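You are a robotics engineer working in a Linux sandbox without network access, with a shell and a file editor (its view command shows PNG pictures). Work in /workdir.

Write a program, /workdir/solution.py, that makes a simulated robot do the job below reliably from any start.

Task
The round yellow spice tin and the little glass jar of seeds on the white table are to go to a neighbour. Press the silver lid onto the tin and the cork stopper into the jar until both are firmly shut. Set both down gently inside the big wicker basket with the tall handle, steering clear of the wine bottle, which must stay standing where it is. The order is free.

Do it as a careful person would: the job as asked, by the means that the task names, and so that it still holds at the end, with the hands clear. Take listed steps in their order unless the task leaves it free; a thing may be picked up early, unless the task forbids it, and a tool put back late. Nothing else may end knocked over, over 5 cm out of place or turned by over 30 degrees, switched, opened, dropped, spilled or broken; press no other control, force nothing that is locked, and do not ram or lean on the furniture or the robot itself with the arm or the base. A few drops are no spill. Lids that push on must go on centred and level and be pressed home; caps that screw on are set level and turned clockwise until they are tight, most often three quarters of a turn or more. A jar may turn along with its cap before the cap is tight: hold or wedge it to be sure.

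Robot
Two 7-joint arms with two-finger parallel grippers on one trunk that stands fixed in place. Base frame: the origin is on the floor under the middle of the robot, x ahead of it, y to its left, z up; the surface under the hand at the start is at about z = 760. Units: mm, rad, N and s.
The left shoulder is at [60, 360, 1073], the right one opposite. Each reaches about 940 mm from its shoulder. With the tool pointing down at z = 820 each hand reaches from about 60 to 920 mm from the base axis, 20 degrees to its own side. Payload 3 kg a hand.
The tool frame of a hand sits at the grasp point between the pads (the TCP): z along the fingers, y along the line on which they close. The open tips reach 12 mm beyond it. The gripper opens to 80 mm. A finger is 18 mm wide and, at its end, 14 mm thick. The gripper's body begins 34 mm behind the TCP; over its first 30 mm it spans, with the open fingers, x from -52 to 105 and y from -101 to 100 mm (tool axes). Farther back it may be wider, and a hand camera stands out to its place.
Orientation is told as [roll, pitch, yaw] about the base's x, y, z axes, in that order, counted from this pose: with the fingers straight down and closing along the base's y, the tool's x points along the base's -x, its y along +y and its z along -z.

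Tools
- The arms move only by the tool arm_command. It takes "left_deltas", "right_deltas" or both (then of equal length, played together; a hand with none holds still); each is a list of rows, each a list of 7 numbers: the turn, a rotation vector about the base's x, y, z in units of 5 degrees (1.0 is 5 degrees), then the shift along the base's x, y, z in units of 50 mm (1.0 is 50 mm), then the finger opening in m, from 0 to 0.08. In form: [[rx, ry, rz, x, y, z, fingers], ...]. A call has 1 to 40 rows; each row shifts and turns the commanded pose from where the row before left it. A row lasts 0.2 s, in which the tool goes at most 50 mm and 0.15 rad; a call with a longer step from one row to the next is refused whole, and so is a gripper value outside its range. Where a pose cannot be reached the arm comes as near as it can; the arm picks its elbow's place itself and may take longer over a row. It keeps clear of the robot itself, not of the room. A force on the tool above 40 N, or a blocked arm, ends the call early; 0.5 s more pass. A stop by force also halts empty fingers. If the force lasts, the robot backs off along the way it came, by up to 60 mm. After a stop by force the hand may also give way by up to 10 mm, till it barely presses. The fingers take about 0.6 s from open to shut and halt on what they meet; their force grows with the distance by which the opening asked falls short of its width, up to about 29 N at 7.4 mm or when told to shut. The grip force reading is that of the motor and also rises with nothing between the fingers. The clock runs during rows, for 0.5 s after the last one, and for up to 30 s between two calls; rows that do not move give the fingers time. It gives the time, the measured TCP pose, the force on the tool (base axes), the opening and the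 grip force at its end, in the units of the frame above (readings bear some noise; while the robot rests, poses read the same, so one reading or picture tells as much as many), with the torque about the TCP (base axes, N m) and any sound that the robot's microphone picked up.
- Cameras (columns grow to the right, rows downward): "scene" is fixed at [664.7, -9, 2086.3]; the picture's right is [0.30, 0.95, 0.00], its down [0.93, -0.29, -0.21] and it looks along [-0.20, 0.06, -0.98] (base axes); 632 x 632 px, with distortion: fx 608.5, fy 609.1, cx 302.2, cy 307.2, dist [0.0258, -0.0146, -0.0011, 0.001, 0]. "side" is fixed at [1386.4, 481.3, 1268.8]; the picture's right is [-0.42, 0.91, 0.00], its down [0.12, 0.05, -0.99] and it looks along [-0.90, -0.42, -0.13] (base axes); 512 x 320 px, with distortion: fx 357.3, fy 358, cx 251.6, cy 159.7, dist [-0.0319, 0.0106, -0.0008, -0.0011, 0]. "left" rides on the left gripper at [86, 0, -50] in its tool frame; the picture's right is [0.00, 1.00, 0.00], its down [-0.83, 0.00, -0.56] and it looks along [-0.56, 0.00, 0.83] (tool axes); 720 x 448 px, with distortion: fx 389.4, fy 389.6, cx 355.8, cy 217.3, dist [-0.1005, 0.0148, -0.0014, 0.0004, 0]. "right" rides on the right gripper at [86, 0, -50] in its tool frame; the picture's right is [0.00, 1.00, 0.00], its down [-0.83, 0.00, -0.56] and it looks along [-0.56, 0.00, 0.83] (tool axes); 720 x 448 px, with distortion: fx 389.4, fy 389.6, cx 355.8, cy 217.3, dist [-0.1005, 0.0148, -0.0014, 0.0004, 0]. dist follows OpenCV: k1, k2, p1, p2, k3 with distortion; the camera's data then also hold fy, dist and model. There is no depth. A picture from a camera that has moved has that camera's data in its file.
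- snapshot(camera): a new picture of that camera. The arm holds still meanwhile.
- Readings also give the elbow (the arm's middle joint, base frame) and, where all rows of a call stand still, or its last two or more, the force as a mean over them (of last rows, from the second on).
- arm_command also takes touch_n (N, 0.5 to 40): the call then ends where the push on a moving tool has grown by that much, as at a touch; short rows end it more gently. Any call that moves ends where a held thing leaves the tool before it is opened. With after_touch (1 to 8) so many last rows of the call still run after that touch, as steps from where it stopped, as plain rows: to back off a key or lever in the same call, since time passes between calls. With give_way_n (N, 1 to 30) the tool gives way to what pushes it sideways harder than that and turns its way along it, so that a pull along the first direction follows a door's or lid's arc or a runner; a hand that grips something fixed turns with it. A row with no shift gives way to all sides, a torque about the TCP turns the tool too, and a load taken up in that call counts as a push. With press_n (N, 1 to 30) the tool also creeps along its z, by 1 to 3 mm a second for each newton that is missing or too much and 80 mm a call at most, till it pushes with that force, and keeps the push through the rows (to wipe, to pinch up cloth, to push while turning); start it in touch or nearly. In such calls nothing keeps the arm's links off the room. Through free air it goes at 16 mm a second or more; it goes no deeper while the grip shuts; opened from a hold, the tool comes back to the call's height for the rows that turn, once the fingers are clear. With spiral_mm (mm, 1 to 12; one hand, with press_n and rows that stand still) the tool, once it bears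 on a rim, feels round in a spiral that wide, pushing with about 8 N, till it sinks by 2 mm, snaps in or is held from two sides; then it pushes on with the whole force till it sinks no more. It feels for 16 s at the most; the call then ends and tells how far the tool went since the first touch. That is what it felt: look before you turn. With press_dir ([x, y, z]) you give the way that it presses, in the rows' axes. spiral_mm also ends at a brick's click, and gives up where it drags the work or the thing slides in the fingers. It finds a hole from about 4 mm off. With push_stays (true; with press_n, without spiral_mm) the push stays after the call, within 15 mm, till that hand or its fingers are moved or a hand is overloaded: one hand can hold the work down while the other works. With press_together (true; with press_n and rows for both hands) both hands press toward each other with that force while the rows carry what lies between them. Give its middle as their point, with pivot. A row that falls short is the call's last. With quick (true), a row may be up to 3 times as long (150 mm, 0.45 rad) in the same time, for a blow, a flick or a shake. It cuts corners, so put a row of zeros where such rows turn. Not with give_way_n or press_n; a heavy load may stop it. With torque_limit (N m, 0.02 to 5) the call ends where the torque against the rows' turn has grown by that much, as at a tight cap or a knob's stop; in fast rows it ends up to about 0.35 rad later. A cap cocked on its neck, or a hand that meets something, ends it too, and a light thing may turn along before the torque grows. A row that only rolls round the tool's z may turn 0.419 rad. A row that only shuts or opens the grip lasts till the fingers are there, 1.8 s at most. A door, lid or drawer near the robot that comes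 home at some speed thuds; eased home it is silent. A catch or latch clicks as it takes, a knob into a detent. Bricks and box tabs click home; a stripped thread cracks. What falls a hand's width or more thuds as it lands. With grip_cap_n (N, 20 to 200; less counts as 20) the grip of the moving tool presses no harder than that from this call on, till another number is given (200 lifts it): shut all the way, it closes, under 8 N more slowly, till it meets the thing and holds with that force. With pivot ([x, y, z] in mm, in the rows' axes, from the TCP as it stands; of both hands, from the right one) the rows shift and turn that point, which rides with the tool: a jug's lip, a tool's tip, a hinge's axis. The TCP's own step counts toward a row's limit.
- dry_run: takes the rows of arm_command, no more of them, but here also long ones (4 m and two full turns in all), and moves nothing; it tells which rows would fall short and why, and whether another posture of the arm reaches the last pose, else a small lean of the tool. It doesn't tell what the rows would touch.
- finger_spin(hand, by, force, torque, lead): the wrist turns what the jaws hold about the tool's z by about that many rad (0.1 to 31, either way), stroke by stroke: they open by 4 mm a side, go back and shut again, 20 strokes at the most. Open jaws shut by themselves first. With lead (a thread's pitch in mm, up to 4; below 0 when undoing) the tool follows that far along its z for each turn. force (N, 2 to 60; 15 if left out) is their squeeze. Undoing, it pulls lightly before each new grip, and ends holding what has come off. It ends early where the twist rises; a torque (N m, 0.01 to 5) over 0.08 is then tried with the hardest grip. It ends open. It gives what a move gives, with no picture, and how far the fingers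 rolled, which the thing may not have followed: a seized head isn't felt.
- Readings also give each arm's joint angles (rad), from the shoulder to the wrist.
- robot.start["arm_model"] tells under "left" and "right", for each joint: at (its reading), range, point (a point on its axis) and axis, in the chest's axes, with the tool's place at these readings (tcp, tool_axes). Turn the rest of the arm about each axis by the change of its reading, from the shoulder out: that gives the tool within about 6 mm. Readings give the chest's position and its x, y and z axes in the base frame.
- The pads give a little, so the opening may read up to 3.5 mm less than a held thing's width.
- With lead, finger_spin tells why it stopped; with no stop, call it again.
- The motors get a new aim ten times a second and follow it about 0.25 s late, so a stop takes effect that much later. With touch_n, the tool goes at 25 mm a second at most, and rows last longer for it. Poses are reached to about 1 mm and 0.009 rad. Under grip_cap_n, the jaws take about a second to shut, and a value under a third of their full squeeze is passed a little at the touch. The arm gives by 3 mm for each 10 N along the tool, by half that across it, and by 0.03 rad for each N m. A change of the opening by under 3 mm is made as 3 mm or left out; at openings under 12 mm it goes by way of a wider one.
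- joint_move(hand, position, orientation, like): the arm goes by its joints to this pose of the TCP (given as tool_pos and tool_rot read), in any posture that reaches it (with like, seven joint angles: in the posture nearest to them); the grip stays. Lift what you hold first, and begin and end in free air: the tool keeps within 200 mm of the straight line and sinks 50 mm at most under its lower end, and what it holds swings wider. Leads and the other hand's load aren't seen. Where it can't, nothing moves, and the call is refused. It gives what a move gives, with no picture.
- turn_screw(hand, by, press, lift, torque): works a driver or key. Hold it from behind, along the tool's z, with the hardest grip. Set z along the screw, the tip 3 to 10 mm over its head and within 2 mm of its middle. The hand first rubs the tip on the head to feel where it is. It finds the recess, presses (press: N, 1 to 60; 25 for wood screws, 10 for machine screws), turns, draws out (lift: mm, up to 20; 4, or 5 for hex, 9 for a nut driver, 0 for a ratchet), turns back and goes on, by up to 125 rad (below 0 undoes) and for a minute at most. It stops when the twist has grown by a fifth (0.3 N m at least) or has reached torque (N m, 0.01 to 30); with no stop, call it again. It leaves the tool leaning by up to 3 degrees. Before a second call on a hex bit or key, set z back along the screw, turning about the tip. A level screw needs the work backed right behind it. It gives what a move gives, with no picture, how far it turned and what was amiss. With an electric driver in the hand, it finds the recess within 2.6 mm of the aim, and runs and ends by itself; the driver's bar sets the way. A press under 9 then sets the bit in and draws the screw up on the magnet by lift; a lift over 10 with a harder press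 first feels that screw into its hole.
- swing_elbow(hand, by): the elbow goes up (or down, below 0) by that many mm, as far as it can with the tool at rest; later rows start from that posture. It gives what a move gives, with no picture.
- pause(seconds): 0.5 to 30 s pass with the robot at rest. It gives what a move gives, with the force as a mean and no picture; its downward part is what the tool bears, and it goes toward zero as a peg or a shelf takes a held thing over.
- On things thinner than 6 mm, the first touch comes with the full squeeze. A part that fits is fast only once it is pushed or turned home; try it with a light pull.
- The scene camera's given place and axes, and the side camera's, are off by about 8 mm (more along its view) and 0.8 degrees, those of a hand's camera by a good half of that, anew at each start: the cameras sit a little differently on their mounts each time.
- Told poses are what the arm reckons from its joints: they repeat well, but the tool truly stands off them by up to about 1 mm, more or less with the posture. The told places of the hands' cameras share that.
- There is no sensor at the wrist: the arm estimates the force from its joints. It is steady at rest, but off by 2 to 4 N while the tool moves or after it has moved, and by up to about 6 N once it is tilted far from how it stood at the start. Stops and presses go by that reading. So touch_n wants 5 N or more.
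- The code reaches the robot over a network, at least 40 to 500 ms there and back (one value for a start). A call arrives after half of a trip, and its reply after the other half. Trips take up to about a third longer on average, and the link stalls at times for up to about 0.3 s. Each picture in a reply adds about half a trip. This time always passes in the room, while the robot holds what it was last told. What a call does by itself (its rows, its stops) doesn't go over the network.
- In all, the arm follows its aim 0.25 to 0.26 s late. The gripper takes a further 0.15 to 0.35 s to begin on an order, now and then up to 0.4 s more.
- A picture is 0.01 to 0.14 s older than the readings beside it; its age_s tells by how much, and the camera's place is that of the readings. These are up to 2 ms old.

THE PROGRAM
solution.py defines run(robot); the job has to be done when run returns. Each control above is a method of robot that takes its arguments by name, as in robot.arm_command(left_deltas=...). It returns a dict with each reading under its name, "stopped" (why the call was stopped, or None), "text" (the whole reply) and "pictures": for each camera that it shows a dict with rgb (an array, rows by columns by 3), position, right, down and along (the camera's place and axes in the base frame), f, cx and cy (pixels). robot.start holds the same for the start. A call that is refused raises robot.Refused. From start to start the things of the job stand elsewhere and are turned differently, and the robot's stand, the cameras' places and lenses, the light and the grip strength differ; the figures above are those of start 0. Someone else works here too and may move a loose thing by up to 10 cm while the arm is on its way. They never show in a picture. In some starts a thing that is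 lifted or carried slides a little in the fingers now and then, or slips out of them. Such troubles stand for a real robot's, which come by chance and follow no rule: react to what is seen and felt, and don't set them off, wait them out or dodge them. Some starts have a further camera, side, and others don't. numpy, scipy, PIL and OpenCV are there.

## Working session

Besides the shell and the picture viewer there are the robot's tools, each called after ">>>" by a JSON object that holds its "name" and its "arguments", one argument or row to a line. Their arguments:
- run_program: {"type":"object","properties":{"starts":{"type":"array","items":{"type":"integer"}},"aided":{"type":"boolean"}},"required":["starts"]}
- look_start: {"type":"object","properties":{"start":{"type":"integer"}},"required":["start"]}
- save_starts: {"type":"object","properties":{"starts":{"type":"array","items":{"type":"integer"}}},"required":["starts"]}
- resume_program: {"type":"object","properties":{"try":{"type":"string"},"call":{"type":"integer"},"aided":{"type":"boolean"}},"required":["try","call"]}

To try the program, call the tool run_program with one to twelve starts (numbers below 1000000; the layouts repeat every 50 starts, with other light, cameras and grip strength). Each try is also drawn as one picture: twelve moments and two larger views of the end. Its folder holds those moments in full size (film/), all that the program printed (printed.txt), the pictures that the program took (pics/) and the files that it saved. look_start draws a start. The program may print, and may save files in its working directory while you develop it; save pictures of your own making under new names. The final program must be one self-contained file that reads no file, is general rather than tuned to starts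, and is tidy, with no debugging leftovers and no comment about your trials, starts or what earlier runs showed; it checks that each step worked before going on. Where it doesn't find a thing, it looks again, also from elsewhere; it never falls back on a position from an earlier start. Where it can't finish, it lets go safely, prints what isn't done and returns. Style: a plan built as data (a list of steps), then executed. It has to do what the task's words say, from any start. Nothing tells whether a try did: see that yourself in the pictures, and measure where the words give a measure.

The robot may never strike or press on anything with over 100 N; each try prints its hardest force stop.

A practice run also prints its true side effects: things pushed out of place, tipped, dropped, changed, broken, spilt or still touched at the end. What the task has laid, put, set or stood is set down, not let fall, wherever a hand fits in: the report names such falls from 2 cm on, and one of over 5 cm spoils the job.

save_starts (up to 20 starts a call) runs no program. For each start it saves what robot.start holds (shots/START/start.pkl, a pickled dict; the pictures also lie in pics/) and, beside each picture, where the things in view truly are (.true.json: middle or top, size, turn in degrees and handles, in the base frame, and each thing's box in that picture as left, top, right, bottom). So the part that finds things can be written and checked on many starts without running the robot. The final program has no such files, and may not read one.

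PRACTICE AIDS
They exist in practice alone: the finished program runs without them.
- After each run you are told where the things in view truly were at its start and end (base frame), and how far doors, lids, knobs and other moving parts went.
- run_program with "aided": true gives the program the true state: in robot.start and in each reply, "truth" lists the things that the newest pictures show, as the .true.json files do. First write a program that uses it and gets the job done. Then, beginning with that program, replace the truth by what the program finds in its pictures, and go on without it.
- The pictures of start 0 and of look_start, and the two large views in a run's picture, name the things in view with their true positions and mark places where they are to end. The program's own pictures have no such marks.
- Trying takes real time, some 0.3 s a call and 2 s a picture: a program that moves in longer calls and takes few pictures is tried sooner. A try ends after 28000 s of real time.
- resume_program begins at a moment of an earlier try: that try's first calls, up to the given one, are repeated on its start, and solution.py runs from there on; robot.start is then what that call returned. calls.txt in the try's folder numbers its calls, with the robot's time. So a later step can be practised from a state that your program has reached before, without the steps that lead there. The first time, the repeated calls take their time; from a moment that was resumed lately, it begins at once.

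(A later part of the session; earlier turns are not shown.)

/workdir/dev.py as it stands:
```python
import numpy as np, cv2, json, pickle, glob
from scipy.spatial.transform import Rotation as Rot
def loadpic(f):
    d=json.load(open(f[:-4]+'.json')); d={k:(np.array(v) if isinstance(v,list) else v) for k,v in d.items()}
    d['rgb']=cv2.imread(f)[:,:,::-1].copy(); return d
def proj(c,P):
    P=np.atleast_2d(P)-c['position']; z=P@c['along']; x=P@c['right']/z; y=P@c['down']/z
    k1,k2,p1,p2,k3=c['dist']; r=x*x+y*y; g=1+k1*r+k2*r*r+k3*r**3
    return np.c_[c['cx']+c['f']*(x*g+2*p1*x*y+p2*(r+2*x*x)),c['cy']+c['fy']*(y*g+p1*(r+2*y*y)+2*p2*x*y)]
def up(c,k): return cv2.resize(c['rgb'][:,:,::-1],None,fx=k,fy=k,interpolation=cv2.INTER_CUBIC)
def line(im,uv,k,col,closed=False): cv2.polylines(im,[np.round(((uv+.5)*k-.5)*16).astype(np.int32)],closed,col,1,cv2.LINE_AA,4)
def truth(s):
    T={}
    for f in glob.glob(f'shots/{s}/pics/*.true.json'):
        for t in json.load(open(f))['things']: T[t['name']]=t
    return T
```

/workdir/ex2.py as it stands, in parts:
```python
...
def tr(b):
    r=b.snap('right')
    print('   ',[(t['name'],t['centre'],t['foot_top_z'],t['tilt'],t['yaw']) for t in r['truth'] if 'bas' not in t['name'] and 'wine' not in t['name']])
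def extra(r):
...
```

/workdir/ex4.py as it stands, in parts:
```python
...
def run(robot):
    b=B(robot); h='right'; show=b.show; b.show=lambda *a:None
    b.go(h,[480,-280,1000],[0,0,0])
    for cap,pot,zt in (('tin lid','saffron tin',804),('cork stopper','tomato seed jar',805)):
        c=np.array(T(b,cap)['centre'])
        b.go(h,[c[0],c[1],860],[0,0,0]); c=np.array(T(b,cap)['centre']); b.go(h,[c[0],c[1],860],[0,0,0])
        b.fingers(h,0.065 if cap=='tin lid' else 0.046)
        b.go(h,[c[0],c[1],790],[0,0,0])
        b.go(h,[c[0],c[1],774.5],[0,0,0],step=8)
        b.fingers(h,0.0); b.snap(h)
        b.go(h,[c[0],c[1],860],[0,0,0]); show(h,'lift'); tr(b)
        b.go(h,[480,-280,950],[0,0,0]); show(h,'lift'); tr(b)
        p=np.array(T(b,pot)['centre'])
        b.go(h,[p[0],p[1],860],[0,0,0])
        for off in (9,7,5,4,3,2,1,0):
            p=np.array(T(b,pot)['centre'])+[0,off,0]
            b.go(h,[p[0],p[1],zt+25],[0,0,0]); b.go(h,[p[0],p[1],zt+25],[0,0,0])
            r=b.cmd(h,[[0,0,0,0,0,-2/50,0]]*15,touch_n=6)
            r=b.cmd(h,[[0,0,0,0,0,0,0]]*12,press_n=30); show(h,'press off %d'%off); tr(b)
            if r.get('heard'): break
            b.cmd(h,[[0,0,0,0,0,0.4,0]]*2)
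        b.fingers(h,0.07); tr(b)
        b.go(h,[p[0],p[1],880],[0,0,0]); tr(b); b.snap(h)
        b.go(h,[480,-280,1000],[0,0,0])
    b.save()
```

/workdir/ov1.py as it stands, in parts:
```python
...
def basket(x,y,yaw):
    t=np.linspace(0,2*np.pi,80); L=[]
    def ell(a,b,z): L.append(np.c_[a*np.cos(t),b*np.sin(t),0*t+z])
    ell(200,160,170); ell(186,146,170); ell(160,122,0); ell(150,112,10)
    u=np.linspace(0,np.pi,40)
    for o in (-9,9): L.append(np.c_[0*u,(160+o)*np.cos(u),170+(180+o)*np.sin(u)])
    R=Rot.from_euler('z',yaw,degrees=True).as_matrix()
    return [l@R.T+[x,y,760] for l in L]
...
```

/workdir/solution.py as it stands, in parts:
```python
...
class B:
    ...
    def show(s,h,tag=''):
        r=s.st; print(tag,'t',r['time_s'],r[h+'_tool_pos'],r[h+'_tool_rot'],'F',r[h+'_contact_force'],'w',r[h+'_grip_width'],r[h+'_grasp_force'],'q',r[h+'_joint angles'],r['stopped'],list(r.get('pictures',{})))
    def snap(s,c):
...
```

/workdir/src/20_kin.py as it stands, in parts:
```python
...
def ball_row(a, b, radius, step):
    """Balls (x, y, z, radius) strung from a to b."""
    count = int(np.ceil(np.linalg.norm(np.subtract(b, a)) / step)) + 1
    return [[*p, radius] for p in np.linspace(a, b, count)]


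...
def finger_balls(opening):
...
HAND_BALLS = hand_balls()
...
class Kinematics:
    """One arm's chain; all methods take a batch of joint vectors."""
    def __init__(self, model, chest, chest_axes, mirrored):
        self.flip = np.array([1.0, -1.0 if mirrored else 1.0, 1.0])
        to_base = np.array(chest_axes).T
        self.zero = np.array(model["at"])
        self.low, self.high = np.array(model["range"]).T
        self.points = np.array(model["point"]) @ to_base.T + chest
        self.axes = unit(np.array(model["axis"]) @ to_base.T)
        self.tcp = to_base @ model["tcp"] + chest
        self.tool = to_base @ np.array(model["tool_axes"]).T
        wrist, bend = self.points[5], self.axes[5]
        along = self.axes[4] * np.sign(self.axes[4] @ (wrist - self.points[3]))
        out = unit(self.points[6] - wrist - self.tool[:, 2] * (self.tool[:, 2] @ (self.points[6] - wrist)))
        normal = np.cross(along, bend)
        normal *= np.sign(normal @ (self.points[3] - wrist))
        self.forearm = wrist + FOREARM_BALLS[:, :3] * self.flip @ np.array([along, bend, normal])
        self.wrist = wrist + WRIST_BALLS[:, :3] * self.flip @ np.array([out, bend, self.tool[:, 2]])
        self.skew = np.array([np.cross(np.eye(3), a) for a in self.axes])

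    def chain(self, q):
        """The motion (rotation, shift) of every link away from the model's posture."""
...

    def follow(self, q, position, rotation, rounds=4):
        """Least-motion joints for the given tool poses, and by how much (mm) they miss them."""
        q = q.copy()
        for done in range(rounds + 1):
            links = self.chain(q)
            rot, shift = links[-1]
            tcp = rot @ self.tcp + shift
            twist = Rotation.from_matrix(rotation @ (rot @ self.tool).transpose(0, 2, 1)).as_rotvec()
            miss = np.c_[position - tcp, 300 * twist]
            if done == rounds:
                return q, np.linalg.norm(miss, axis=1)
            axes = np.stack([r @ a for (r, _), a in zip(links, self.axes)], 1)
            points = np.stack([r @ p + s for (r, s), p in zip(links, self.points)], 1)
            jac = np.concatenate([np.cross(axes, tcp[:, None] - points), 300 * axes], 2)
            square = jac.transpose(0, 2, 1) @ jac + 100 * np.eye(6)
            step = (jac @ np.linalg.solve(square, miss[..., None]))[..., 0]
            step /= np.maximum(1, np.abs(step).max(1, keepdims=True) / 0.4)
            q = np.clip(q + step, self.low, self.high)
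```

```bash
cd /workdir; df -h . | tail -1; cat > src/00_head.py <<'E'
"""Shut the spice tin and the seed jar and set both down in the tall-handled basket.

Lengths are in mm, angles in rad, forces in N; places are in the robot's base frame.
A hand's pose is (x, y, z, yaw, tilt), the tilt being about the line on which the fingers close.
"""
import itertools
from dataclasses import dataclass

import cv2
import numpy as np
from scipy import ndimage, optimize
from scipy.spatial.transform import Rotation

TABLE = 760.0
UP = np.array([0.0, 0.0, 1.0])
FINGERS_DOWN = np.diag([-1.0, 1.0, -1.0])
CAMERA_PLACE = np.array([86.0, 0.0, -50.0])
CAMERA_ALONG = np.array([-0.56, 0.0, 0.83])


@dataclass(frozen=True)
class Piece:
    """A small round thing of the job."""
    name: str
    radius: float
    height: float


TIN = Piece("tin", 24.0, 44.0)
JAR = Piece("jar", 21.0, 45.0)
LID = Piece("lid", 25.0, 12.0)
CORK = Piece("cork", 16.0, 13.0)
PIECES = (TIN, JAR, LID, CORK)
CAP_OF = {TIN: LID, JAR: CORK}

BOTTLE_RADIUS, BOTTLE_SHOULDER, BOTTLE_NECK, BOTTLE_HEIGHT = 37.0, 225.0, 16.0, 302.0
BASKET_FOOT, BASKET_RIM = np.array([156.0, 121.0]), np.array([193.0, 153.0])  # half axes of the wall
BASKET_FLOOR, RIM_HEIGHT, RIM_RADIUS = 8.0, 160.0, 8.0
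HANDLE_ROOT, HANDLE_ARCH, HANDLE_RADIUS = 130.0, np.array([160.0, 220.0]), 9.5


class Trouble(Exception):
    """A step did not go as it should."""


def unit(v):
    return v / np.linalg.norm(v, axis=-1, keepdims=True)


def turn(rotvec):
    return Rotation.from_rotvec(rotvec).as_matrix()


def wrap(angle):
    return (angle + np.pi) % (2 * np.pi) - np.pi


def spot(xy, height):
    """The point at a height over a place on the table."""
    return np.array([xy[0], xy[1], TABLE + height])


def axes_of(pose):
    """The tool's axes for one pose or many."""
    return Rotation.from_euler("ZY", np.asarray(pose)[..., 3:5]).as_matrix() @ FINGERS_DOWN


def raised(pose, by):
    return np.asarray(pose) + [0, 0, by, 0, 0]


E
cat > src/10_world.py <<'E'
# ---------------------------------------------------------------- what stands on the table

def oval_distance(x, y, a, b):
    """Signed distance from an ellipse with the half axes a and b."""
    level = np.sqrt((x / a) ** 2 + (y / b) ** 2)
    slope = np.sqrt((x / a ** 2) ** 2 + (y / b ** 2) ** 2) + 1e-9
    return np.where(level > 0.2, level * (level - 1) / slope, -0.8 * np.minimum(a, b))


def post_distance(points, xy, radius, top):
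    """Distance from an upright cylinder that ends at the height top."""
    aside = np.sqrt((points[..., 0] - xy[0]) ** 2 + (points[..., 1] - xy[1]) ** 2) - radius
    above = points[..., 2] - top
    return np.sqrt(np.maximum(aside, 0) ** 2 + np.maximum(above, 0) ** 2) + np.minimum(np.maximum(aside, above), 0)


def basket_distance(points, basket):
    """Distance from the wall and the handle of a basket at (x, y, yaw)."""
    x, y, z = points[..., 0] - basket[0], points[..., 1] - basket[1], points[..., 2] - TABLE
    cos, sin = np.cos(basket[2]), np.sin(basket[2])
    u, v = cos * x + sin * y, cos * y - sin * x
    share = np.clip(z / RIM_HEIGHT, 0, 1)
    a, b = (foot + (rim - foot) * share for foot, rim in zip(BASKET_FOOT, BASKET_RIM))
    wall = np.sqrt(oval_distance(u, v, a, b) ** 2 + np.maximum(z - RIM_HEIGHT, 0) ** 2) - RIM_RADIUS + 3 * (1 - share)
    arch = oval_distance(v, np.maximum(z - HANDLE_ROOT, 0), *HANDLE_ARCH)
    handle = np.sqrt(u ** 2 + arch ** 2 + np.minimum(z - HANDLE_ROOT, 0) ** 2) - HANDLE_RADIUS
    return np.minimum(wall, handle)


class World:
    """Where things are, as last seen or set down."""

    SMALL_THING_CREDIT = 10.0  # they are known more closely than basket and bottle, so less room will do

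    def __init__(self):
        self.foot = {}  # piece -> the middle of its underside
        self.basket = self.bottle = None
        self.shut, self.stowed = set(), set()

    def height(self, piece):
        return piece.height + (CAP_OF[piece].height if piece in self.shut else 0)

    def distance(self, points, skip=()):
        """How far the points are from everything but the pieces to skip."""
        near = np.minimum.reduce([
            basket_distance(points, self.basket),
            post_distance(points, self.bottle, BOTTLE_RADIUS, TABLE + BOTTLE_SHOULDER),
            post_distance(points, self.bottle, BOTTLE_NECK, TABLE + BOTTLE_HEIGHT)])
        low = points[..., 2] < TABLE + 170
        lows = points[low]
        for piece, foot in self.foot.items():
            if piece not in skip:
                gap = post_distance(lows, foot, piece.radius + 1, foot[2] + self.height(piece))
                near[low] = np.minimum(near[low], gap + self.SMALL_THING_CREDIT)
        return near


E
cat > src/30_arm.py <<'E'


# ---------------------------------------------------------------- moving an arm

class Arm:
    """One arm: tries ways out on its model, then drives the best one."""

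    LEAST_ROOM = 8.0
    PARK = {"left": (300.0, 680.0, 1280.0, 0.0, 0.0), "right": (300.0, -640.0, 1280.0, 0.0, 0.0)}

    def __init__(self, robot, side, world):
        self.robot, self.side, self.world = robot, side, world
        start = robot.start
        self.model = Kinematics(start["arm_model"][side], np.array(start["chest position"]), start["chest axes"],
                                mirrored=side == "right")
        self.opening = 80.0
        self.load = None  # the piece in the fingers
        self.load_foot = np.zeros(3)  # the middle of its underside, in the tool frame
        self.pose = np.zeros(5)
        self.note(start)

    def note(self, reply):
        """Take over the readings of a reply."""
        self.reply = reply
        self.joints = np.array(reply[self.side + "_joint angles"])
        self.width = reply[self.side + "_grip_width"]
        self.axes = Rotation.from_euler("xyz", reply[self.side + "_tool_rot"]).as_matrix() @ FINGERS_DOWN
        yaw = self.pose[3] + wrap(np.arctan2(-self.axes[0, 1], self.axes[1, 1]) - self.pose[3])
        self.pose = np.r_[reply[self.side + "_tool_pos"], yaw, np.arctan2(self.axes[2, 0], -self.axes[2, 2])]

    def tool_balls(self):
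        balls = [HAND_BALLS, finger_balls(self.width)]
        if self.load:
            up, radius = self.axes[2], self.load.radius
            height = max(self.world.height(self.load), 2 * radius)
            balls.append(ball_row(self.load_foot + up * (radius - 8), self.load_foot + up * (height - radius), radius + 1, 10))
        return np.vstack(balls)

    # -- planning

    def judge(self, ways, balls, skip):
        """Cost and least room of each way; a way is a row of poses that starts where the hand is."""
        count = len(ways)
        joints = np.tile(self.joints, (count, 1))
        cost, room = np.zeros(count), np.full(count, np.inf)
        slack, missed = np.full(count, np.inf), np.zeros(count)
        for start, end in zip(ways.transpose(1, 0, 2), ways.transpose(1, 0, 2)[1:]):
            length = np.linalg.norm((end - start) * [1, 1, 1, 150, 250], axis=1)
            leg_room = np.full(count, np.inf)
            for share in np.linspace(0, 1, int(length.max() / 30) + 2)[1:]:
                pose = start + share * (end - start)
                moved, miss = self.model.follow(joints, pose[:, :3], axes_of(pose))
                cost += 0.3 * np.abs(moved - joints).max(1)
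                joints, missed = moved, np.maximum(missed, miss)
                slack = np.minimum(slack, self.model.slack(joints))
                centres, radii = self.model.balls(joints, balls)
                leg_room = np.minimum(leg_room, (self.world.distance(centres, skip) - radii).min(1))
            cost += length / 250 + 12 * np.exp(-np.maximum(leg_room, -20) / 14)
            room = np.minimum(room, leg_room)
        cost += 6 * np.exp(-slack / 0.15) + 8 * self.model.elbow_lean(joints) ** 2
        cost[(missed > 4) | (slack < 0.04)] = np.inf
        return cost, room

    def ways_to(self, tails):
        """Ways from here to each tail (a row of poses): over several heights and either way round."""
        here, ways, owners = self.pose, [], []
        for index, tail in enumerate(tails):
            near = wrap(tail[0][3] - here[3])
            for swing in {near, near - 2 * np.pi * np.sign(near)} if abs(near) > 1 else {near}:
                goal = np.array(tail) + [0, 0, 0, here[3] + swing - tail[0][3], 0]
                low = max(here[2], goal[0, 2])
                for height, drawn_in in ((low, 0), (low, 1), (low + 110, 0), (max(low, TABLE + 430), 0)):
                    middle = (here + goal[0]) / 2
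                    if drawn_in:
                        middle[:2] += 130 * unit(self.model.home - middle[:2])
                    over = np.array([here, middle, goal[0]])
                    over[:, 2] = height
                    ways.append(np.vstack([here, over, goal]))
                    owners.append(index)
        return np.array(ways), np.array(owners)

    def choose(self, tails, skip=(), balls=None, extra=0.0, least_room=LEAST_ROOM):
        """The best way to one of the tails: (way, index of its tail, cost), or None."""
        ways, owners = self.ways_to(tails)
        cost, room = self.judge(ways, self.tool_balls() if balls is None else balls, skip)
        cost += np.broadcast_to(extra, len(tails))[owners]
        cost[room < least_room] = np.inf
        for best in np.argsort(cost)[:12]:
            if np.isfinite(cost[best]) and self.reaches(ways[best][1:]):
                return ways[best][1:], owners[best], cost[best]
        return None

    def reaches(self, way):
        reply = self.robot.dry_run(**{self.side + "_deltas": self.rows(way, 400, 0.5)})
        return "fall short" not in reply["text"]

    def go(self, tails, skip=(), **wishes):
        """Drive to the first pose of the best tail and return that tail."""
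        found = self.choose(tails, skip, **wishes)
        if found is None:
            raise Trouble(f"the {self.side} arm finds no clear way")
        way, count = found[0], len(tails[0])
        self.move(way[:len(way) - count + 1], step=30 if self.load else 42)
        return way[len(way) - count:]

    # -- driving

    def rows(self, way, step, twist=0.14):
        """Command rows that lead from the measured pose through the poses of a way."""
        rows, pose, axes = [], self.pose, self.axes
        for end in np.atleast_2d(way):
            shift = end - pose
            count = int(np.ceil(max(np.linalg.norm(shift[:3]) / step, np.linalg.norm(shift[3:]) / twist)))
            for between in np.linspace(pose, end, count + 1)[1:]:
                swing = Rotation.from_matrix(axes_of(between) @ axes.T).as_rotvec()
                rows.append([*np.degrees(swing) / 5, *shift[:3] / count / 50, self.opening / 1000])
                axes = axes_of(between)
            pose = end
        return np.array(rows or [self.still()]).tolist()

    def still(self):
        return [0, 0, 0, 0, 0, 0, self.opening / 1000]

    def send(self, rows, **stops):
        reply = self.robot.arm_command(**{self.side + "_deltas": rows}, **stops)
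        self.note(reply)
        return reply

    def move(self, way, step=20):
        """Follow a way through free air."""
        end = np.atleast_2d(way)[-1]
        rows = self.rows(way, step)
        for first in range(0, len(rows), 40):
            stopped = self.send(rows[first:first + 40])["stopped"]
            self.check_load()
            if stopped:
                raise Trouble(stopped)
        self.pose[3] = end[3] + wrap(self.pose[3] - end[3])
        if np.linalg.norm(self.pose[:3] - end[:3]) > 20:
            raise Trouble(f"the {self.side} hand fell short of its goal")

    def check_load(self):
        if self.load and self.width < 2 * self.load.radius - 8:
            lost, self.load = self.load, None
            raise Trouble(f"the {lost.name} has left the fingers")

    def fingers(self, opening):
        self.opening = opening
        self.send([self.still()])

    def feel_down(self, expected, spare):
        """Lower the hand till it bears on something near the expected height."""
        for _ in range(4):
            target = np.r_[self.pose[:2], expected - spare, self.pose[3:]]
            stopped = self.send(self.rows(target, 2.0)[:40], touch_n=5.0)["stopped"]
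            self.check_load()
            if stopped and self.pose[2] < expected + spare:
                return
        raise Trouble(f"the {self.side} hand felt no support where it should")

    def park(self):
        goal = np.array(self.PARK[self.side])
        if np.linalg.norm(self.pose[:3] - goal[:3]) > 30:
            self.go([[goal]])
E
python3 - <<'E'
s=open('/workdir/src/20_kin.py').read()
s=s.replace("rounds=4","rounds=2")
s=s.replace("        self.skew =","        self.home = self.points[0, :2] + [340, 0]\n        self.skew =")
s+='''
    def slack(self, q):
        """How far the joints are from their limits and from a stretched elbow."""
        return np.minimum(np.minimum(q - self.low, self.high - q).min(1), q[:, 3] - 0.55)

    def elbow_lean(self, q):
        """The sine of the angle by which the plane of the arm leans from the vertical."""
        rot, _ = self.chain(q)[2]
        return (rot @ self.axes[3])[:, 2]
'''
open('/workdir/src/20_kin.py','w').write(s)
E
cat > src/aided_job.py <<'E'


# ---------------------------------------------------------------- aided job (development)
import pickle, time
NAMES={'saffron tin':TIN,'tomato seed jar':JAR,'tin lid':LID,'cork stopper':CORK}
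YAWS=np.radians(np.arange(0,360,20)); LEAN=0.45; POT_GRIP=35.0; CAP_GRIP=16.0
class Job:
    def __init__(s,robot):
        s.robot=robot; s.world=World(); s.right=Arm(robot,'right',s.world); s.left=Arm(robot,'left',s.world); s.log=[]; s.truth={}
        s.take(robot.start)
        for a in (s.left,s.right):
            def send(rows,a=a,old=a.send,**k):
                r=old(rows,**k); s.take(r,False)
                rel=''
                if a.load in s.truth:
                    t=s.truth[a.load]; rel='load %s %s tilt %s'%(a.load.name,np.round(a.axes.T@(np.array(t['centre'])-a.pose[:3]),1),t['tilt'])
                print('   t%.1f'%r['time_s'],a.side[0],len(rows),np.round(a.pose,2).tolist(),'F',r[a.side+'_contact_force'],'w',a.width,rel,r.get('heard',''),(r['stopped'] or '')[:130])
                return r
            a.send=send
    def take(s,r,use=True):
        w=s.world
        for t in r['truth']:
            n=t['name']; c=t['centre']
            if n in NAMES:
                p=NAMES[n]; s.truth[p]=t
                if use and p not in (s.left.load,s.right.load) and not any(CAP_OF[k]==p for k in w.shut): w.foot[p]=np.array([c[0],c[1],t['foot_top_z'][0]])
            elif not use: pass
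            elif 'market' in n: w.basket=np.array([c[0],c[1],np.radians(t['yaw'])])
            elif 'wine' in n: w.bottle=np.array(c[:2])
    def snap(s,cam,tag):
        r=s.robot.snapshot(camera=cam); s.take(r); a={'left':s.left,'right':s.right}.get(cam,s.right)
        s.log.append(dict(cam=cam,tag=tag,truth=r['truth'],tcp=a.pose[:3].copy(),axes=a.axes.copy(),width=a.width,load=a.load and a.load.name,joints=(s.left.joints,s.right.joints)))
    def look_poses(s,target,distance,yaws=YAWS,tilts=(0,)):
        out=[]
        for y,t in itertools.product(yaws,tilts):
            R=axes_of([0,0,0,y,t]); out.append([np.r_[target-R@(CAMERA_PLACE+distance*CAMERA_ALONG),y,t]])
        return out
    def survey(s):
        w=s.world
        s.left.move(Arm.PARK['left'],42); s.right.move(Arm.PARK['right'],42); s.snap('scene','scene')
        s.right.go(s.look_poses(spot(w.basket,160),560,tilts=(-.25,0,.25)),least_room=40); s.snap('right','basket')
        mid=np.mean([w.foot[p] for p in PIECES],0); y=s.right.pose[3]
        for yaws,d in ((YAWS,430),(None,330),(None,330)):
            if yaws is None: yaws=[a for a in YAWS if all(abs(wrap(a-b))>1.1 for b in used)]
            else: used=[]
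            s.right.go(s.look_poses(mid,d,yaws,(0,.3)),least_room=30); used.append(s.right.pose[3]); s.snap('right','calib')
    def settle(s,arm,piece,tails,tag,skip):
        for _ in range(5):
            at=s.world.foot[piece].copy(); tail=arm.go(tails(at),skip); s.snap(arm.side,tag); s.robot.pause(seconds=.5); s.snap('scene' if _ else arm.side,tag)
            if np.linalg.norm(s.world.foot[piece]-at)<4: return tail
            print('MOVED',piece.name,at,s.world.foot[piece])
    def pick(s,arm,piece,grip,tilt,opening):
        w=s.world; arm.fingers(opening)
        tails=lambda at:[[np.r_[at+UP*(95 if grip<20 else 115),y,tilt],np.r_[at+UP*grip,y,tilt]] for y in YAWS]
        tail=s.settle(arm,piece,tails,'hover '+piece.name,(piece,))
        goal=np.r_[w.foot[piece]+UP*grip,tail[1,3:]]
        arm.move(np.r_[goal[:2],TABLE+w.height(piece)+24,goal[3:]]); s.snap(arm.side,'near '+piece.name)
        arm.move(goal,10); arm.fingers(0)
        arm.load=piece; arm.load_foot=arm.axes.T@(w.foot.pop(piece)-arm.pose[:3]); arm.check_load()
        s.snap(arm.side,'gripped '+piece.name)
        arm.move(raised(goal,80),20)
    def shut(s,pot):
        w=s.world; cap=CAP_OF[pot]; arm=s.right; s.left.park()
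        s.pick(arm,cap,CAP_GRIP,0,2*cap.radius+16)
        tails=lambda at:[[np.r_[at+UP*(pot.height+CAP_GRIP+35),y,0],np.r_[at+UP*(pot.height+CAP_GRIP),y,0]] for y in YAWS]
        tail=s.settle(arm,pot,tails,'caphover '+pot.name,(pot,))
        for _ in range(2):
            off=np.array(s.truth[cap]['centre'])-arm.pose[:3]
            arm.move(np.r_[w.foot[pot][:2]-off[:2],tail[1,2]+12,tail[1,3:]]); s.snap('right','align '+pot.name)
        arm.feel_down(tail[1,2],6); s.snap('right','seated '+pot.name)
        heard=[arm.send([arm.still()]*7,press_n=f).get('heard') for f in (18,29)]
        arm.load=None; arm.fingers(2*pot.radius+18); w.shut.add(pot); w.foot.pop(cap,None)
        arm.move(raised(arm.pose,60),20); s.snap('right','shut '+pot.name)
        if 'snap' not in heard: raise Trouble('no snap')
    def berths(s,pot):
        w=s.world; out=[]; first=not w.stowed
        us=(-50,-40,-30) if first else (-20,0,10,20,30,40,50)
        C=np.array(list(itertools.product(us,(-30,-15,0,15,30),(.3,.45,.6,.75),(-.15,0,.15))))
        rise=np.r_[0:60:20,60:400:30]
        balls=np.vstack([HAND_BALLS,finger_balls(66),ball_row((0,0,-170),(0,0,-243),48,25)])
        for half,flip,phi in itertools.product((0,np.pi),(0,1),np.radians(np.arange(-45,46,15))):
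            A=turn([0,0,w.basket[2]+half])[:2,:2]; ori=[w.basket[2]+half+phi+flip*np.pi,-LEAN if flip else LEAN]
            B=np.vstack([balls[:,:3]@axes_of([0,0,0,*ori]).T,[[0,0,-18],[0,0,0]]]); r=np.r_[balls[:,3],26,26]
            xy=w.basket[:2]+(C[:,None,:2]+C[:,None,2:]*np.maximum(rise-40,0)[:,None])@A.T
            P=np.concatenate([xy,np.broadcast_to(TABLE+BASKET_FLOOR+POT_GRIP+rise[:,None],(len(C),len(rise),1))],2)
            room=(w.distance(P[:,:,None]+B,(pot,))-r).min(2); score=np.exp(-room/6).sum(1); i=score.argmin()
            out.append((room[i].min(),[np.r_[P[i,k],ori] for k in (-1,2,0)]))
        return [t for r,t in out if r>8]
    def stow(s,pot):
        w=s.world; s.snap('scene','scene'); t0=time.process_time(); berths=s.berths(pot); res={}
        balls=np.vstack([HAND_BALLS,finger_balls(66)])
        for arm in (s.right,s.left): res[arm]=arm.choose(berths,(pot,),balls)
        print('BERTH',len(berths),{a.side:r and (round(r[2],1),np.round(r[0][-1],2).tolist()) for a,r in res.items()},'cpu %.1f'%(time.process_time()-t0))
        arm=min(res,key=lambda a:np.inf if res[a] is None else res[a][2]+(8 if a is s.left else 0)); tilt=res[arm][0][-1,4]
        if arm is s.left:
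            if w.foot[pot][1]<-60:
                s.left.park(); s.pick(s.right,pot,POT_GRIP,0,2*pot.radius+20)
                at=spot((500,20),0); tail=s.right.go([[np.r_[at+UP*115,y,0],np.r_[at+UP*POT_GRIP,y,0]] for y in YAWS])
                s.put(s.right,tail)
            s.right.park()
        else: s.left.park()
        s.pick(arm,pot,POT_GRIP,tilt,2*pot.radius+20)
        tail=arm.go([b for b in berths if b[0][4]==tilt]); s.snap(arm.side,'entry '+pot.name)
        s.put(arm,tail); w.stowed.add(pot); s.snap(arm.side,'stowed '+pot.name)
    def put(s,arm,tail):
        pot=arm.load
        arm.move(np.vstack([tail[1:-1],raised(tail[-1],14)]),20); s.snap(arm.side,'low '+pot.name)
        arm.feel_down(tail[-1,2],12); s.world.foot[pot]=arm.pose[:3]+arm.axes@arm.load_foot
        print('PUT',np.round(s.world.foot[pot],1),s.truth[pot]['foot_top_z'])
        arm.load=None; arm.fingers(2*pot.radius+16); arm.move(tail[-2::-1],20)
def run(robot):
    j=Job(robot)
    try:
        j.survey()
        for pot in (TIN,JAR): print('SHUT',pot.name); j.shut(pot); print('STOW',pot.name); j.stow(pot)
        j.left.park(); j.right.park(); j.snap('scene','end'); print('DONE')
    except Trouble as e:
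        print('TROUBLE',e); robot.pause(seconds=2); j.snap('right','trouble'); j.snap('scene','trouble'); print({p.name:(t['centre'],t['tilt']) for p,t in j.truth.items()})
    finally: pickle.dump(j.log,open('log.pkl','wb'))
E
cat src/00_head.py src/10_world.py src/20_kin.py src/30_arm.py src/aided_job.py > solution.py; python3 -c "import solution"
```

```text
/dev/vda        252G  1.8G   80G   3% /
```

>>> {"name": "run_program", "arguments": {
  "starts": [1],
  "aided": true
}}

```text
start 1: the program crashed; ended at 12 s after 6 calls; force stops 0; side effects: none; picture: runs/008_start1/film.png
truly, at the start (base frame, mm): saffron tin middle [606.0, -312.0, 782.0], turned -175.0 degrees; market basket middle [518.0, 179.0, 940.0], turned 92.0 degrees; tomato seed jar middle [677.0, -121.0, 782.0], turned -96.0 degrees; wine bottle middle [800.0, -20.0, 911.0], turned 90.0 degrees
truly, at the end (base frame, mm): saffron tin middle [606.0, -312.0, 782.0], turned -175.0 degrees; market basket middle [518.0, 179.0, 940.0], turned 92.0 degrees; tomato seed jar middle [677.0, -121.0, 782.0], turned -96.0 degrees; wine bottle middle [800.0, -20.0, 911.0], turned 90.0 degrees
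   t3.8 l 16 [298.7, 680.9, 1279.8, -0.0, -0.0] F [0.5, -1.7, -0.1] w 80.0   
   t6.5 r 10 [299.8, -639.6, 1280.0, -0.0, 0.0] F [-1.0, 0.5, 0.2] w 80.0   
   t11.2 r 15 [462.7, -139.7, 1265.5, 1.4, -0.25] F [0.7, -0.5, 0.2] w 80.0   
Traceback (most recent call last):
  File "solution.py", line 511, in run
    j.survey()
    ~~~~~~~~^^
  File "solution.py", line 439, in survey
    mid=np.mean([w.foot[p] for p in PIECES],0); y=s.right.pose[3]
                 ~~~~~~^^^
KeyError: Piece(name='lid', radius=25.0, height=12.0)
```

```bash
cd /workdir; python3 - <<'E'
s=open('src/aided_job.py').read()
s=s.replace("        s.take(robot.start)\n","        s.take(robot.start); s.world.foot[LID]=spot(s.world.bottle+[-300,-220],0); s.world.foot[CORK]=spot(s.world.bottle+[-170,-220],0)\n")
open('src/aided_job.py','w').write(s)
E
cat src/00_head.py src/10_world.py src/20_kin.py src/30_arm.py src/aided_job.py > solution.py
```

```text
(no output)
```

>>> {"name": "run_program", "arguments": {
  "starts": [1],
  "aided": true
}}

```text
start 1: the program crashed; ended at 49 s after 44 calls; force stops 0; side effects: none; picture: runs/009_start1/film.png
truly, at the start (base frame, mm): saffron tin middle [606.0, -312.0, 782.0], turned -175.0 degrees; market basket middle [518.0, 179.0, 940.0], turned 92.0 degrees; tomato seed jar middle [677.0, -121.0, 782.0], turned -96.0 degrees; wine bottle middle [800.0, -20.0, 911.0], turned 90.0 degrees
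truly, at the end (base frame, mm): saffron tin middle [608.0, -313.0, 782.0], turned -175.0 degrees; market basket middle [518.0, 179.0, 940.0], turned 92.0 degrees; tomato seed jar middle [677.0, -121.0, 782.0], turned -96.0 degrees; wine bottle middle [800.0, -20.0, 911.0], turned 90.0 degrees; tin lid middle [608.0, -313.0, 810.0], turned 90.0 degrees; cork stopper middle [630.0, -240.0, 766.0], turned 90.0 degrees
80.0   
   t18.2 r 13 [576.4, -218.3, 1003.5, -0.34, 0.3] F [1.0, 1.1, -0.2] w 80.0   
   t21.9 r 13 [607.8, -200.6, 1003.2, -1.75, 0.3] F [0.6, 0.6, 0.4] w 80.0   
SHUT tin
   t23.2 r 1 [607.8, -200.5, 1003.2, -1.75, 0.3] F [0.5, 0.6, 0.2] w 66.0   
   t26.1 r 10 [500.0, -239.8, 854.8, -1.05, -0.0] F [0.3, 1.3, 0.1] w 66.0   
   t28.9 r 3 [500.2, -239.8, 795.8, -1.05, -0.0] F [0.2, 0.1, 1.9] w 66.0   
   t30.2 r 2 [499.9, -240.3, 776.3, -1.05, -0.0] F [-0.1, 1.6, -0.1] w 66.0   
   t31.9 r 1 [499.9, -240.3, 776.3, -1.05, -0.0] F [-0.1, 1.3, 0.1] w 48.7   
   t33.5 r 4 [499.8, -240.4, 855.0, -1.05, 0.01] F [-0.4, 0.4, -2.7] w 48.7 load lid [ 0.7 -0.4 10. ] tilt 1  
   t35.7 r 6 [605.8, -311.6, 855.4, -1.05, -0.0] F [-0.7, 1.1, -1.0] w 48.7 load lid [ 0.1 -0.9 10.4] tilt 0  
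   t38.3 r 2 [606.9, -311.8, 832.5, -1.05, -0.0] F [-1.1, 0.4, 0.6] w 48.7 load lid [ 0.3 -0.8 10.5] tilt 0  
   t39.4 r 1 [607.1, -312.1, 832.2, -1.05, -0.0] F [-0.8, 0.8, 0.0] w 48.7 load lid [ 0.2 -0.  10.2] tilt 0  
   t41.7 r 10 [607.3, -312.8, 821.7, -1.05, -0.0] F [-0.7, 0.6, 0.2] w 48.7 load lid [-0.  -0.4 10.7] tilt 0  stopped in row 7 (right hand): the force on the tool changed by as much as was asked; the commanded pose now lies on the row's lin
   t44.0 r 7 [608.0, -312.4, 820.4, -1.05, -0.0] F [-4.0, -0.8, 18.9] w 48.7 load lid [ 0.  -1.2 10.4] tilt 0 snap 
   t46.0 r 7 [608.1, -312.5, 817.9, -1.05, -0.01] F [-7.1, -1.3, 26.3] w 49.0 load lid [-0.3 -0.4  7.9] tilt 0  
   t47.6 r 1 [608.7, -313.3, 817.8, -1.05, -0.0] F [-0.8, 0.4, -0.2] w 66.0   
   t48.8 r 3 [606.0, -312.0, 865.3, -1.05, 0.0] F [0.4, 0.4, -2.5] w 66.0   
STOW tin
BERTH 20 {'right': None, 'left': None} cpu 1.4
Traceback (most recent call last):
  File "solution.py", line 512, in run
    for pot in (TIN,JAR): print('SHUT',pot.name); j.shut(pot); print('STOW',pot.name); j.stow(pot)
                                                                                       ~~~~~~^^^^^
  File "solution.py", line 491, in stow
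    arm=min(res,key=lambda a:np.inf if res[a] is None else res[a][2]+(8 if a is s.left else 0)); tilt=res[arm][0][-1,4]
                                                                                                      ~~~~~~~~^^^
TypeError: 'NoneType' object is not subscriptable
```

```bash
cd /workdir; cat > t_pl.py <<'E'
from dev import *
import solution as S
from solution import *
np.set_printoptions(precision=2,suppress=True,linewidth=200)
class Fake:
    def __init__(s,n):
        s.start=pickle.load(open(f'shots/{n}/start.pkl','rb'))
    def dry_run(s,**k): return {'text':'ok'}
f=Fake(1); T=truth(1); f.start['truth']=list(T.values())
j=Job(f); a=j.right
q=a.joints[None]
for s in np.linspace(0,1,20):
    p=a.pose+(np.array([606,-312,865,-1.05,0])-a.pose)*s; q,_=a.model.follow(q,p[None,:3],axes_of(p[None]))
a.joints=q[0]; a.pose=p; print(q)
B=j.berths(TIN); balls=np.vstack([HAND_BALLS,finger_balls(66)])
for a in (j.right,j.left):
  ways,own=a.ways_to(B); c,r=a.judge(ways,balls,(TIN,))
  for i in range(len(B)):
    m=own==i; print(a.side,B[i][0],B[i][2][:3],c[m].min().round(1),r[m].max().round(1))
E
python3 t_pl.py
```

```text
[[-0.05  0.33  0.13  2.23 -0.07  0.59  1.19]]
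right [ 494.9   410.83 1193.      1.08    0.45] [504.06 148.49 803.  ] inf -47.8
right [ 547.36  412.67 1193.      1.34    0.45] [504.06 148.49 803.  ] inf -39.0
right [ 509.89  411.36 1193.      1.61    0.45] [519.05 149.02 803.  ] inf -35.2
right [ 472.41  410.05 1193.      1.87    0.45] [534.04 149.54 803.  ] inf -40.1
right [ 472.41  410.05 1193.      2.13    0.45] [534.04 149.54 803.  ] inf -29.1
right [ 442.43  409.   1193.      4.22   -0.45] [504.06 148.49 803.  ] inf -42.7
right [ 457.42  409.53 1193.      4.49   -0.45] [519.05 149.02 803.  ] inf -39.2
right [ 511.72  358.89 1193.      4.75   -0.45] [519.05 149.02 803.  ] inf -45.8
right [ 562.35  413.19 1193.      5.01   -0.45] [519.05 149.02 803.  ] inf -44.2
right [ 577.34  413.71 1193.      5.27   -0.45] [534.04 149.54 803.  ] inf -46.8
right [ 541.1   -52.83 1193.      4.22    0.45] [531.94 209.51 803.  ] inf -30.5
right [ 488.64  -54.67 1193.      4.49    0.45] [531.94 209.51 803.  ] inf -51.7
right [ 526.11  -53.36 1193.      4.75    0.45] [516.95 208.98 803.  ] inf -24.9
right [ 563.59  -52.05 1193.      5.01    0.45] [501.96 208.46 803.  ] 107.0 -26.9
right [ 563.59  -52.05 1193.      5.27    0.45] [501.96 208.46 803.  ] 106.1 -29.3
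right [ 593.57  -51.   1193.      7.37   -0.45] [531.94 209.51 803.  ] 88.0 -22.6
right [ 578.58  -51.53 1193.      7.63   -0.45] [516.95 208.98 803.  ] 106.7 -25.9
right [ 524.28   -0.89 1193.      7.89   -0.45] [516.95 208.98 803.  ] 106.9 -30.4
right [ 473.65  -55.19 1193.      8.15   -0.45] [516.95 208.98 803.  ] 107.0 -36.4
right [ 458.66  -55.71 1193.      8.41   -0.45] [501.96 208.46 803.  ] 107.2 -40.4
left [ 494.9   410.83 1193.      1.08    0.45] [504.06 148.49 803.  ] 86.7 -11.1
left [ 547.36  412.67 1193.      1.34    0.45] [504.06 148.49 803.  ] 94.9 4.8
left [ 509.89  411.36 1193.      1.61    0.45] [519.05 149.02 803.  ] 104.4 -10.2
left [ 472.41  410.05 1193.      1.87    0.45] [534.04 149.54 803.  ] 105.8 -23.8
left [ 472.41  410.05 1193.      2.13    0.45] [534.04 149.54 803.  ] 107.8 -41.5
left [ 442.43  409.   1193.      4.22   -0.45] [504.06 148.49 803.  ] 79.4 -9.0
left [ 457.42  409.53 1193.      4.49   -0.45] [519.05 149.02 803.  ] 77.9 19.5
left [ 511.72  358.89 1193.      4.75   -0.45] [519.05 149.02 803.  ] 101.7 -49.0
left [ 562.35  413.19 1193.      5.01   -0.45] [519.05 149.02 803.  ] 105.8 -47.8
left [ 577.34  413.71 1193.      5.27   -0.45] [534.04 149.54 803.  ] 105.7 -47.5
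left [ 541.1   -52.83 1193.      4.22    0.45] [531.94 209.51 803.  ] inf -22.9
left [ 488.64  -54.67 1193.      4.49    0.45] [531.94 209.51 803.  ] inf -46.9
left [ 526.11  -53.36 1193.      4.75    0.45] [516.95 208.98 803.  ] inf -39.9
left [ 563.59  -52.05 1193.      5.01    0.45] [501.96 208.46 803.  ] inf -15.4
left [ 563.59  -52.05 1193.      5.27    0.45] [501.96 208.46 803.  ] inf -33.1
left [ 593.57  -51.   1193.      7.37   -0.45] [531.94 209.51 803.  ] inf -56.4
left [ 578.58  -51.53 1193.      7.63   -0.45] [516.95 208.98 803.  ] inf -49.1
left [ 524.28   -0.89 1193.      7.89   -0.45] [516.95 208.98 803.  ] inf -42.2
left [ 473.65  -55.19 1193.      8.15   -0.45] [516.95 208.98 803.  ] inf -6.8
left [ 458.66  -55.71 1193.      8.41   -0.45] [501.96 208.46 803.  ] inf 36.2
```

```bash
cd /workdir; cat > ov3.py <<'E'
from dev import *
exec(open('src/00_head.py').read()+open('src/20_kin.py').read())
st=pickle.load(open('shots/0/start.pkl','rb'))
K=Kinematics(st['arm_model']['left'],np.array(st['chest position']),st['chest axes'],False)
log=pickle.load(open('runs/005_start0/log.pkl','rb')); cur=None; out=[]; i=0
t=np.linspace(0,2*np.pi,50)
for r in log:
    if 'left_tool_pos' in r: cur=r
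    for n,c in r.get('pictures',{}).items():
        i+=1
        box={4:(350,20,620,260),6:(300,200,580,380),11:(320,60,630,330),9:(290,100,560,390)}.get(i)
        if box is None: continue
        k=min(750/(box[2]-box[0]),600/(box[3]-box[1])); im=up(c,k)
        L=K.chain(np.array([cur['left_joint angles']])); R,s=L[4][0][0],L[4][1][0]; R6,s6=L[5][0][0],L[5][1][0]
        w=R@K.points[5]+s; b=R@K.axes[5]; al=R@K.axes[4]; al*=np.sign(al@(w-(L[3][0][0]@K.points[3]+L[3][1][0]))); nn=np.cross(al,b)
        for y,rad,col in ((-118,34,(0,0,255)),(-90,50,(0,255,0)),(-55,50,(0,255,0)),(0,46,(255,255,0)),(45,42,(255,0,255))):
            line(im,proj(c,w+b*y+rad*(np.cos(t)[:,None]*al+np.sin(t)[:,None]*nn)),k,col)
        z=R6@K.tool[:,2]; o=R6@K.points[6]+s6+z*100; x=np.cross(b,z)
        for h,rad in ((-150,44),(-275,42),(-285,32)): line(im,proj(c,o+z*h+rad*(np.cos(t)[:,None]*x+np.sin(t)[:,None]*b)),k,(0,255,255))
        im=im[int(box[1]*k):int(box[3]*k),int(box[0]*k):int(box[2]*k)]
        out.append(np.pad(im,((0,601-im.shape[0]),(0,751-im.shape[1]),(0,0))))
cv2.imwrite('v/a.png',np.vstack([np.hstack(out[i:i+2]) for i in (0,2)]))
E
python3 ov3.py
```

```text
(no output)
```

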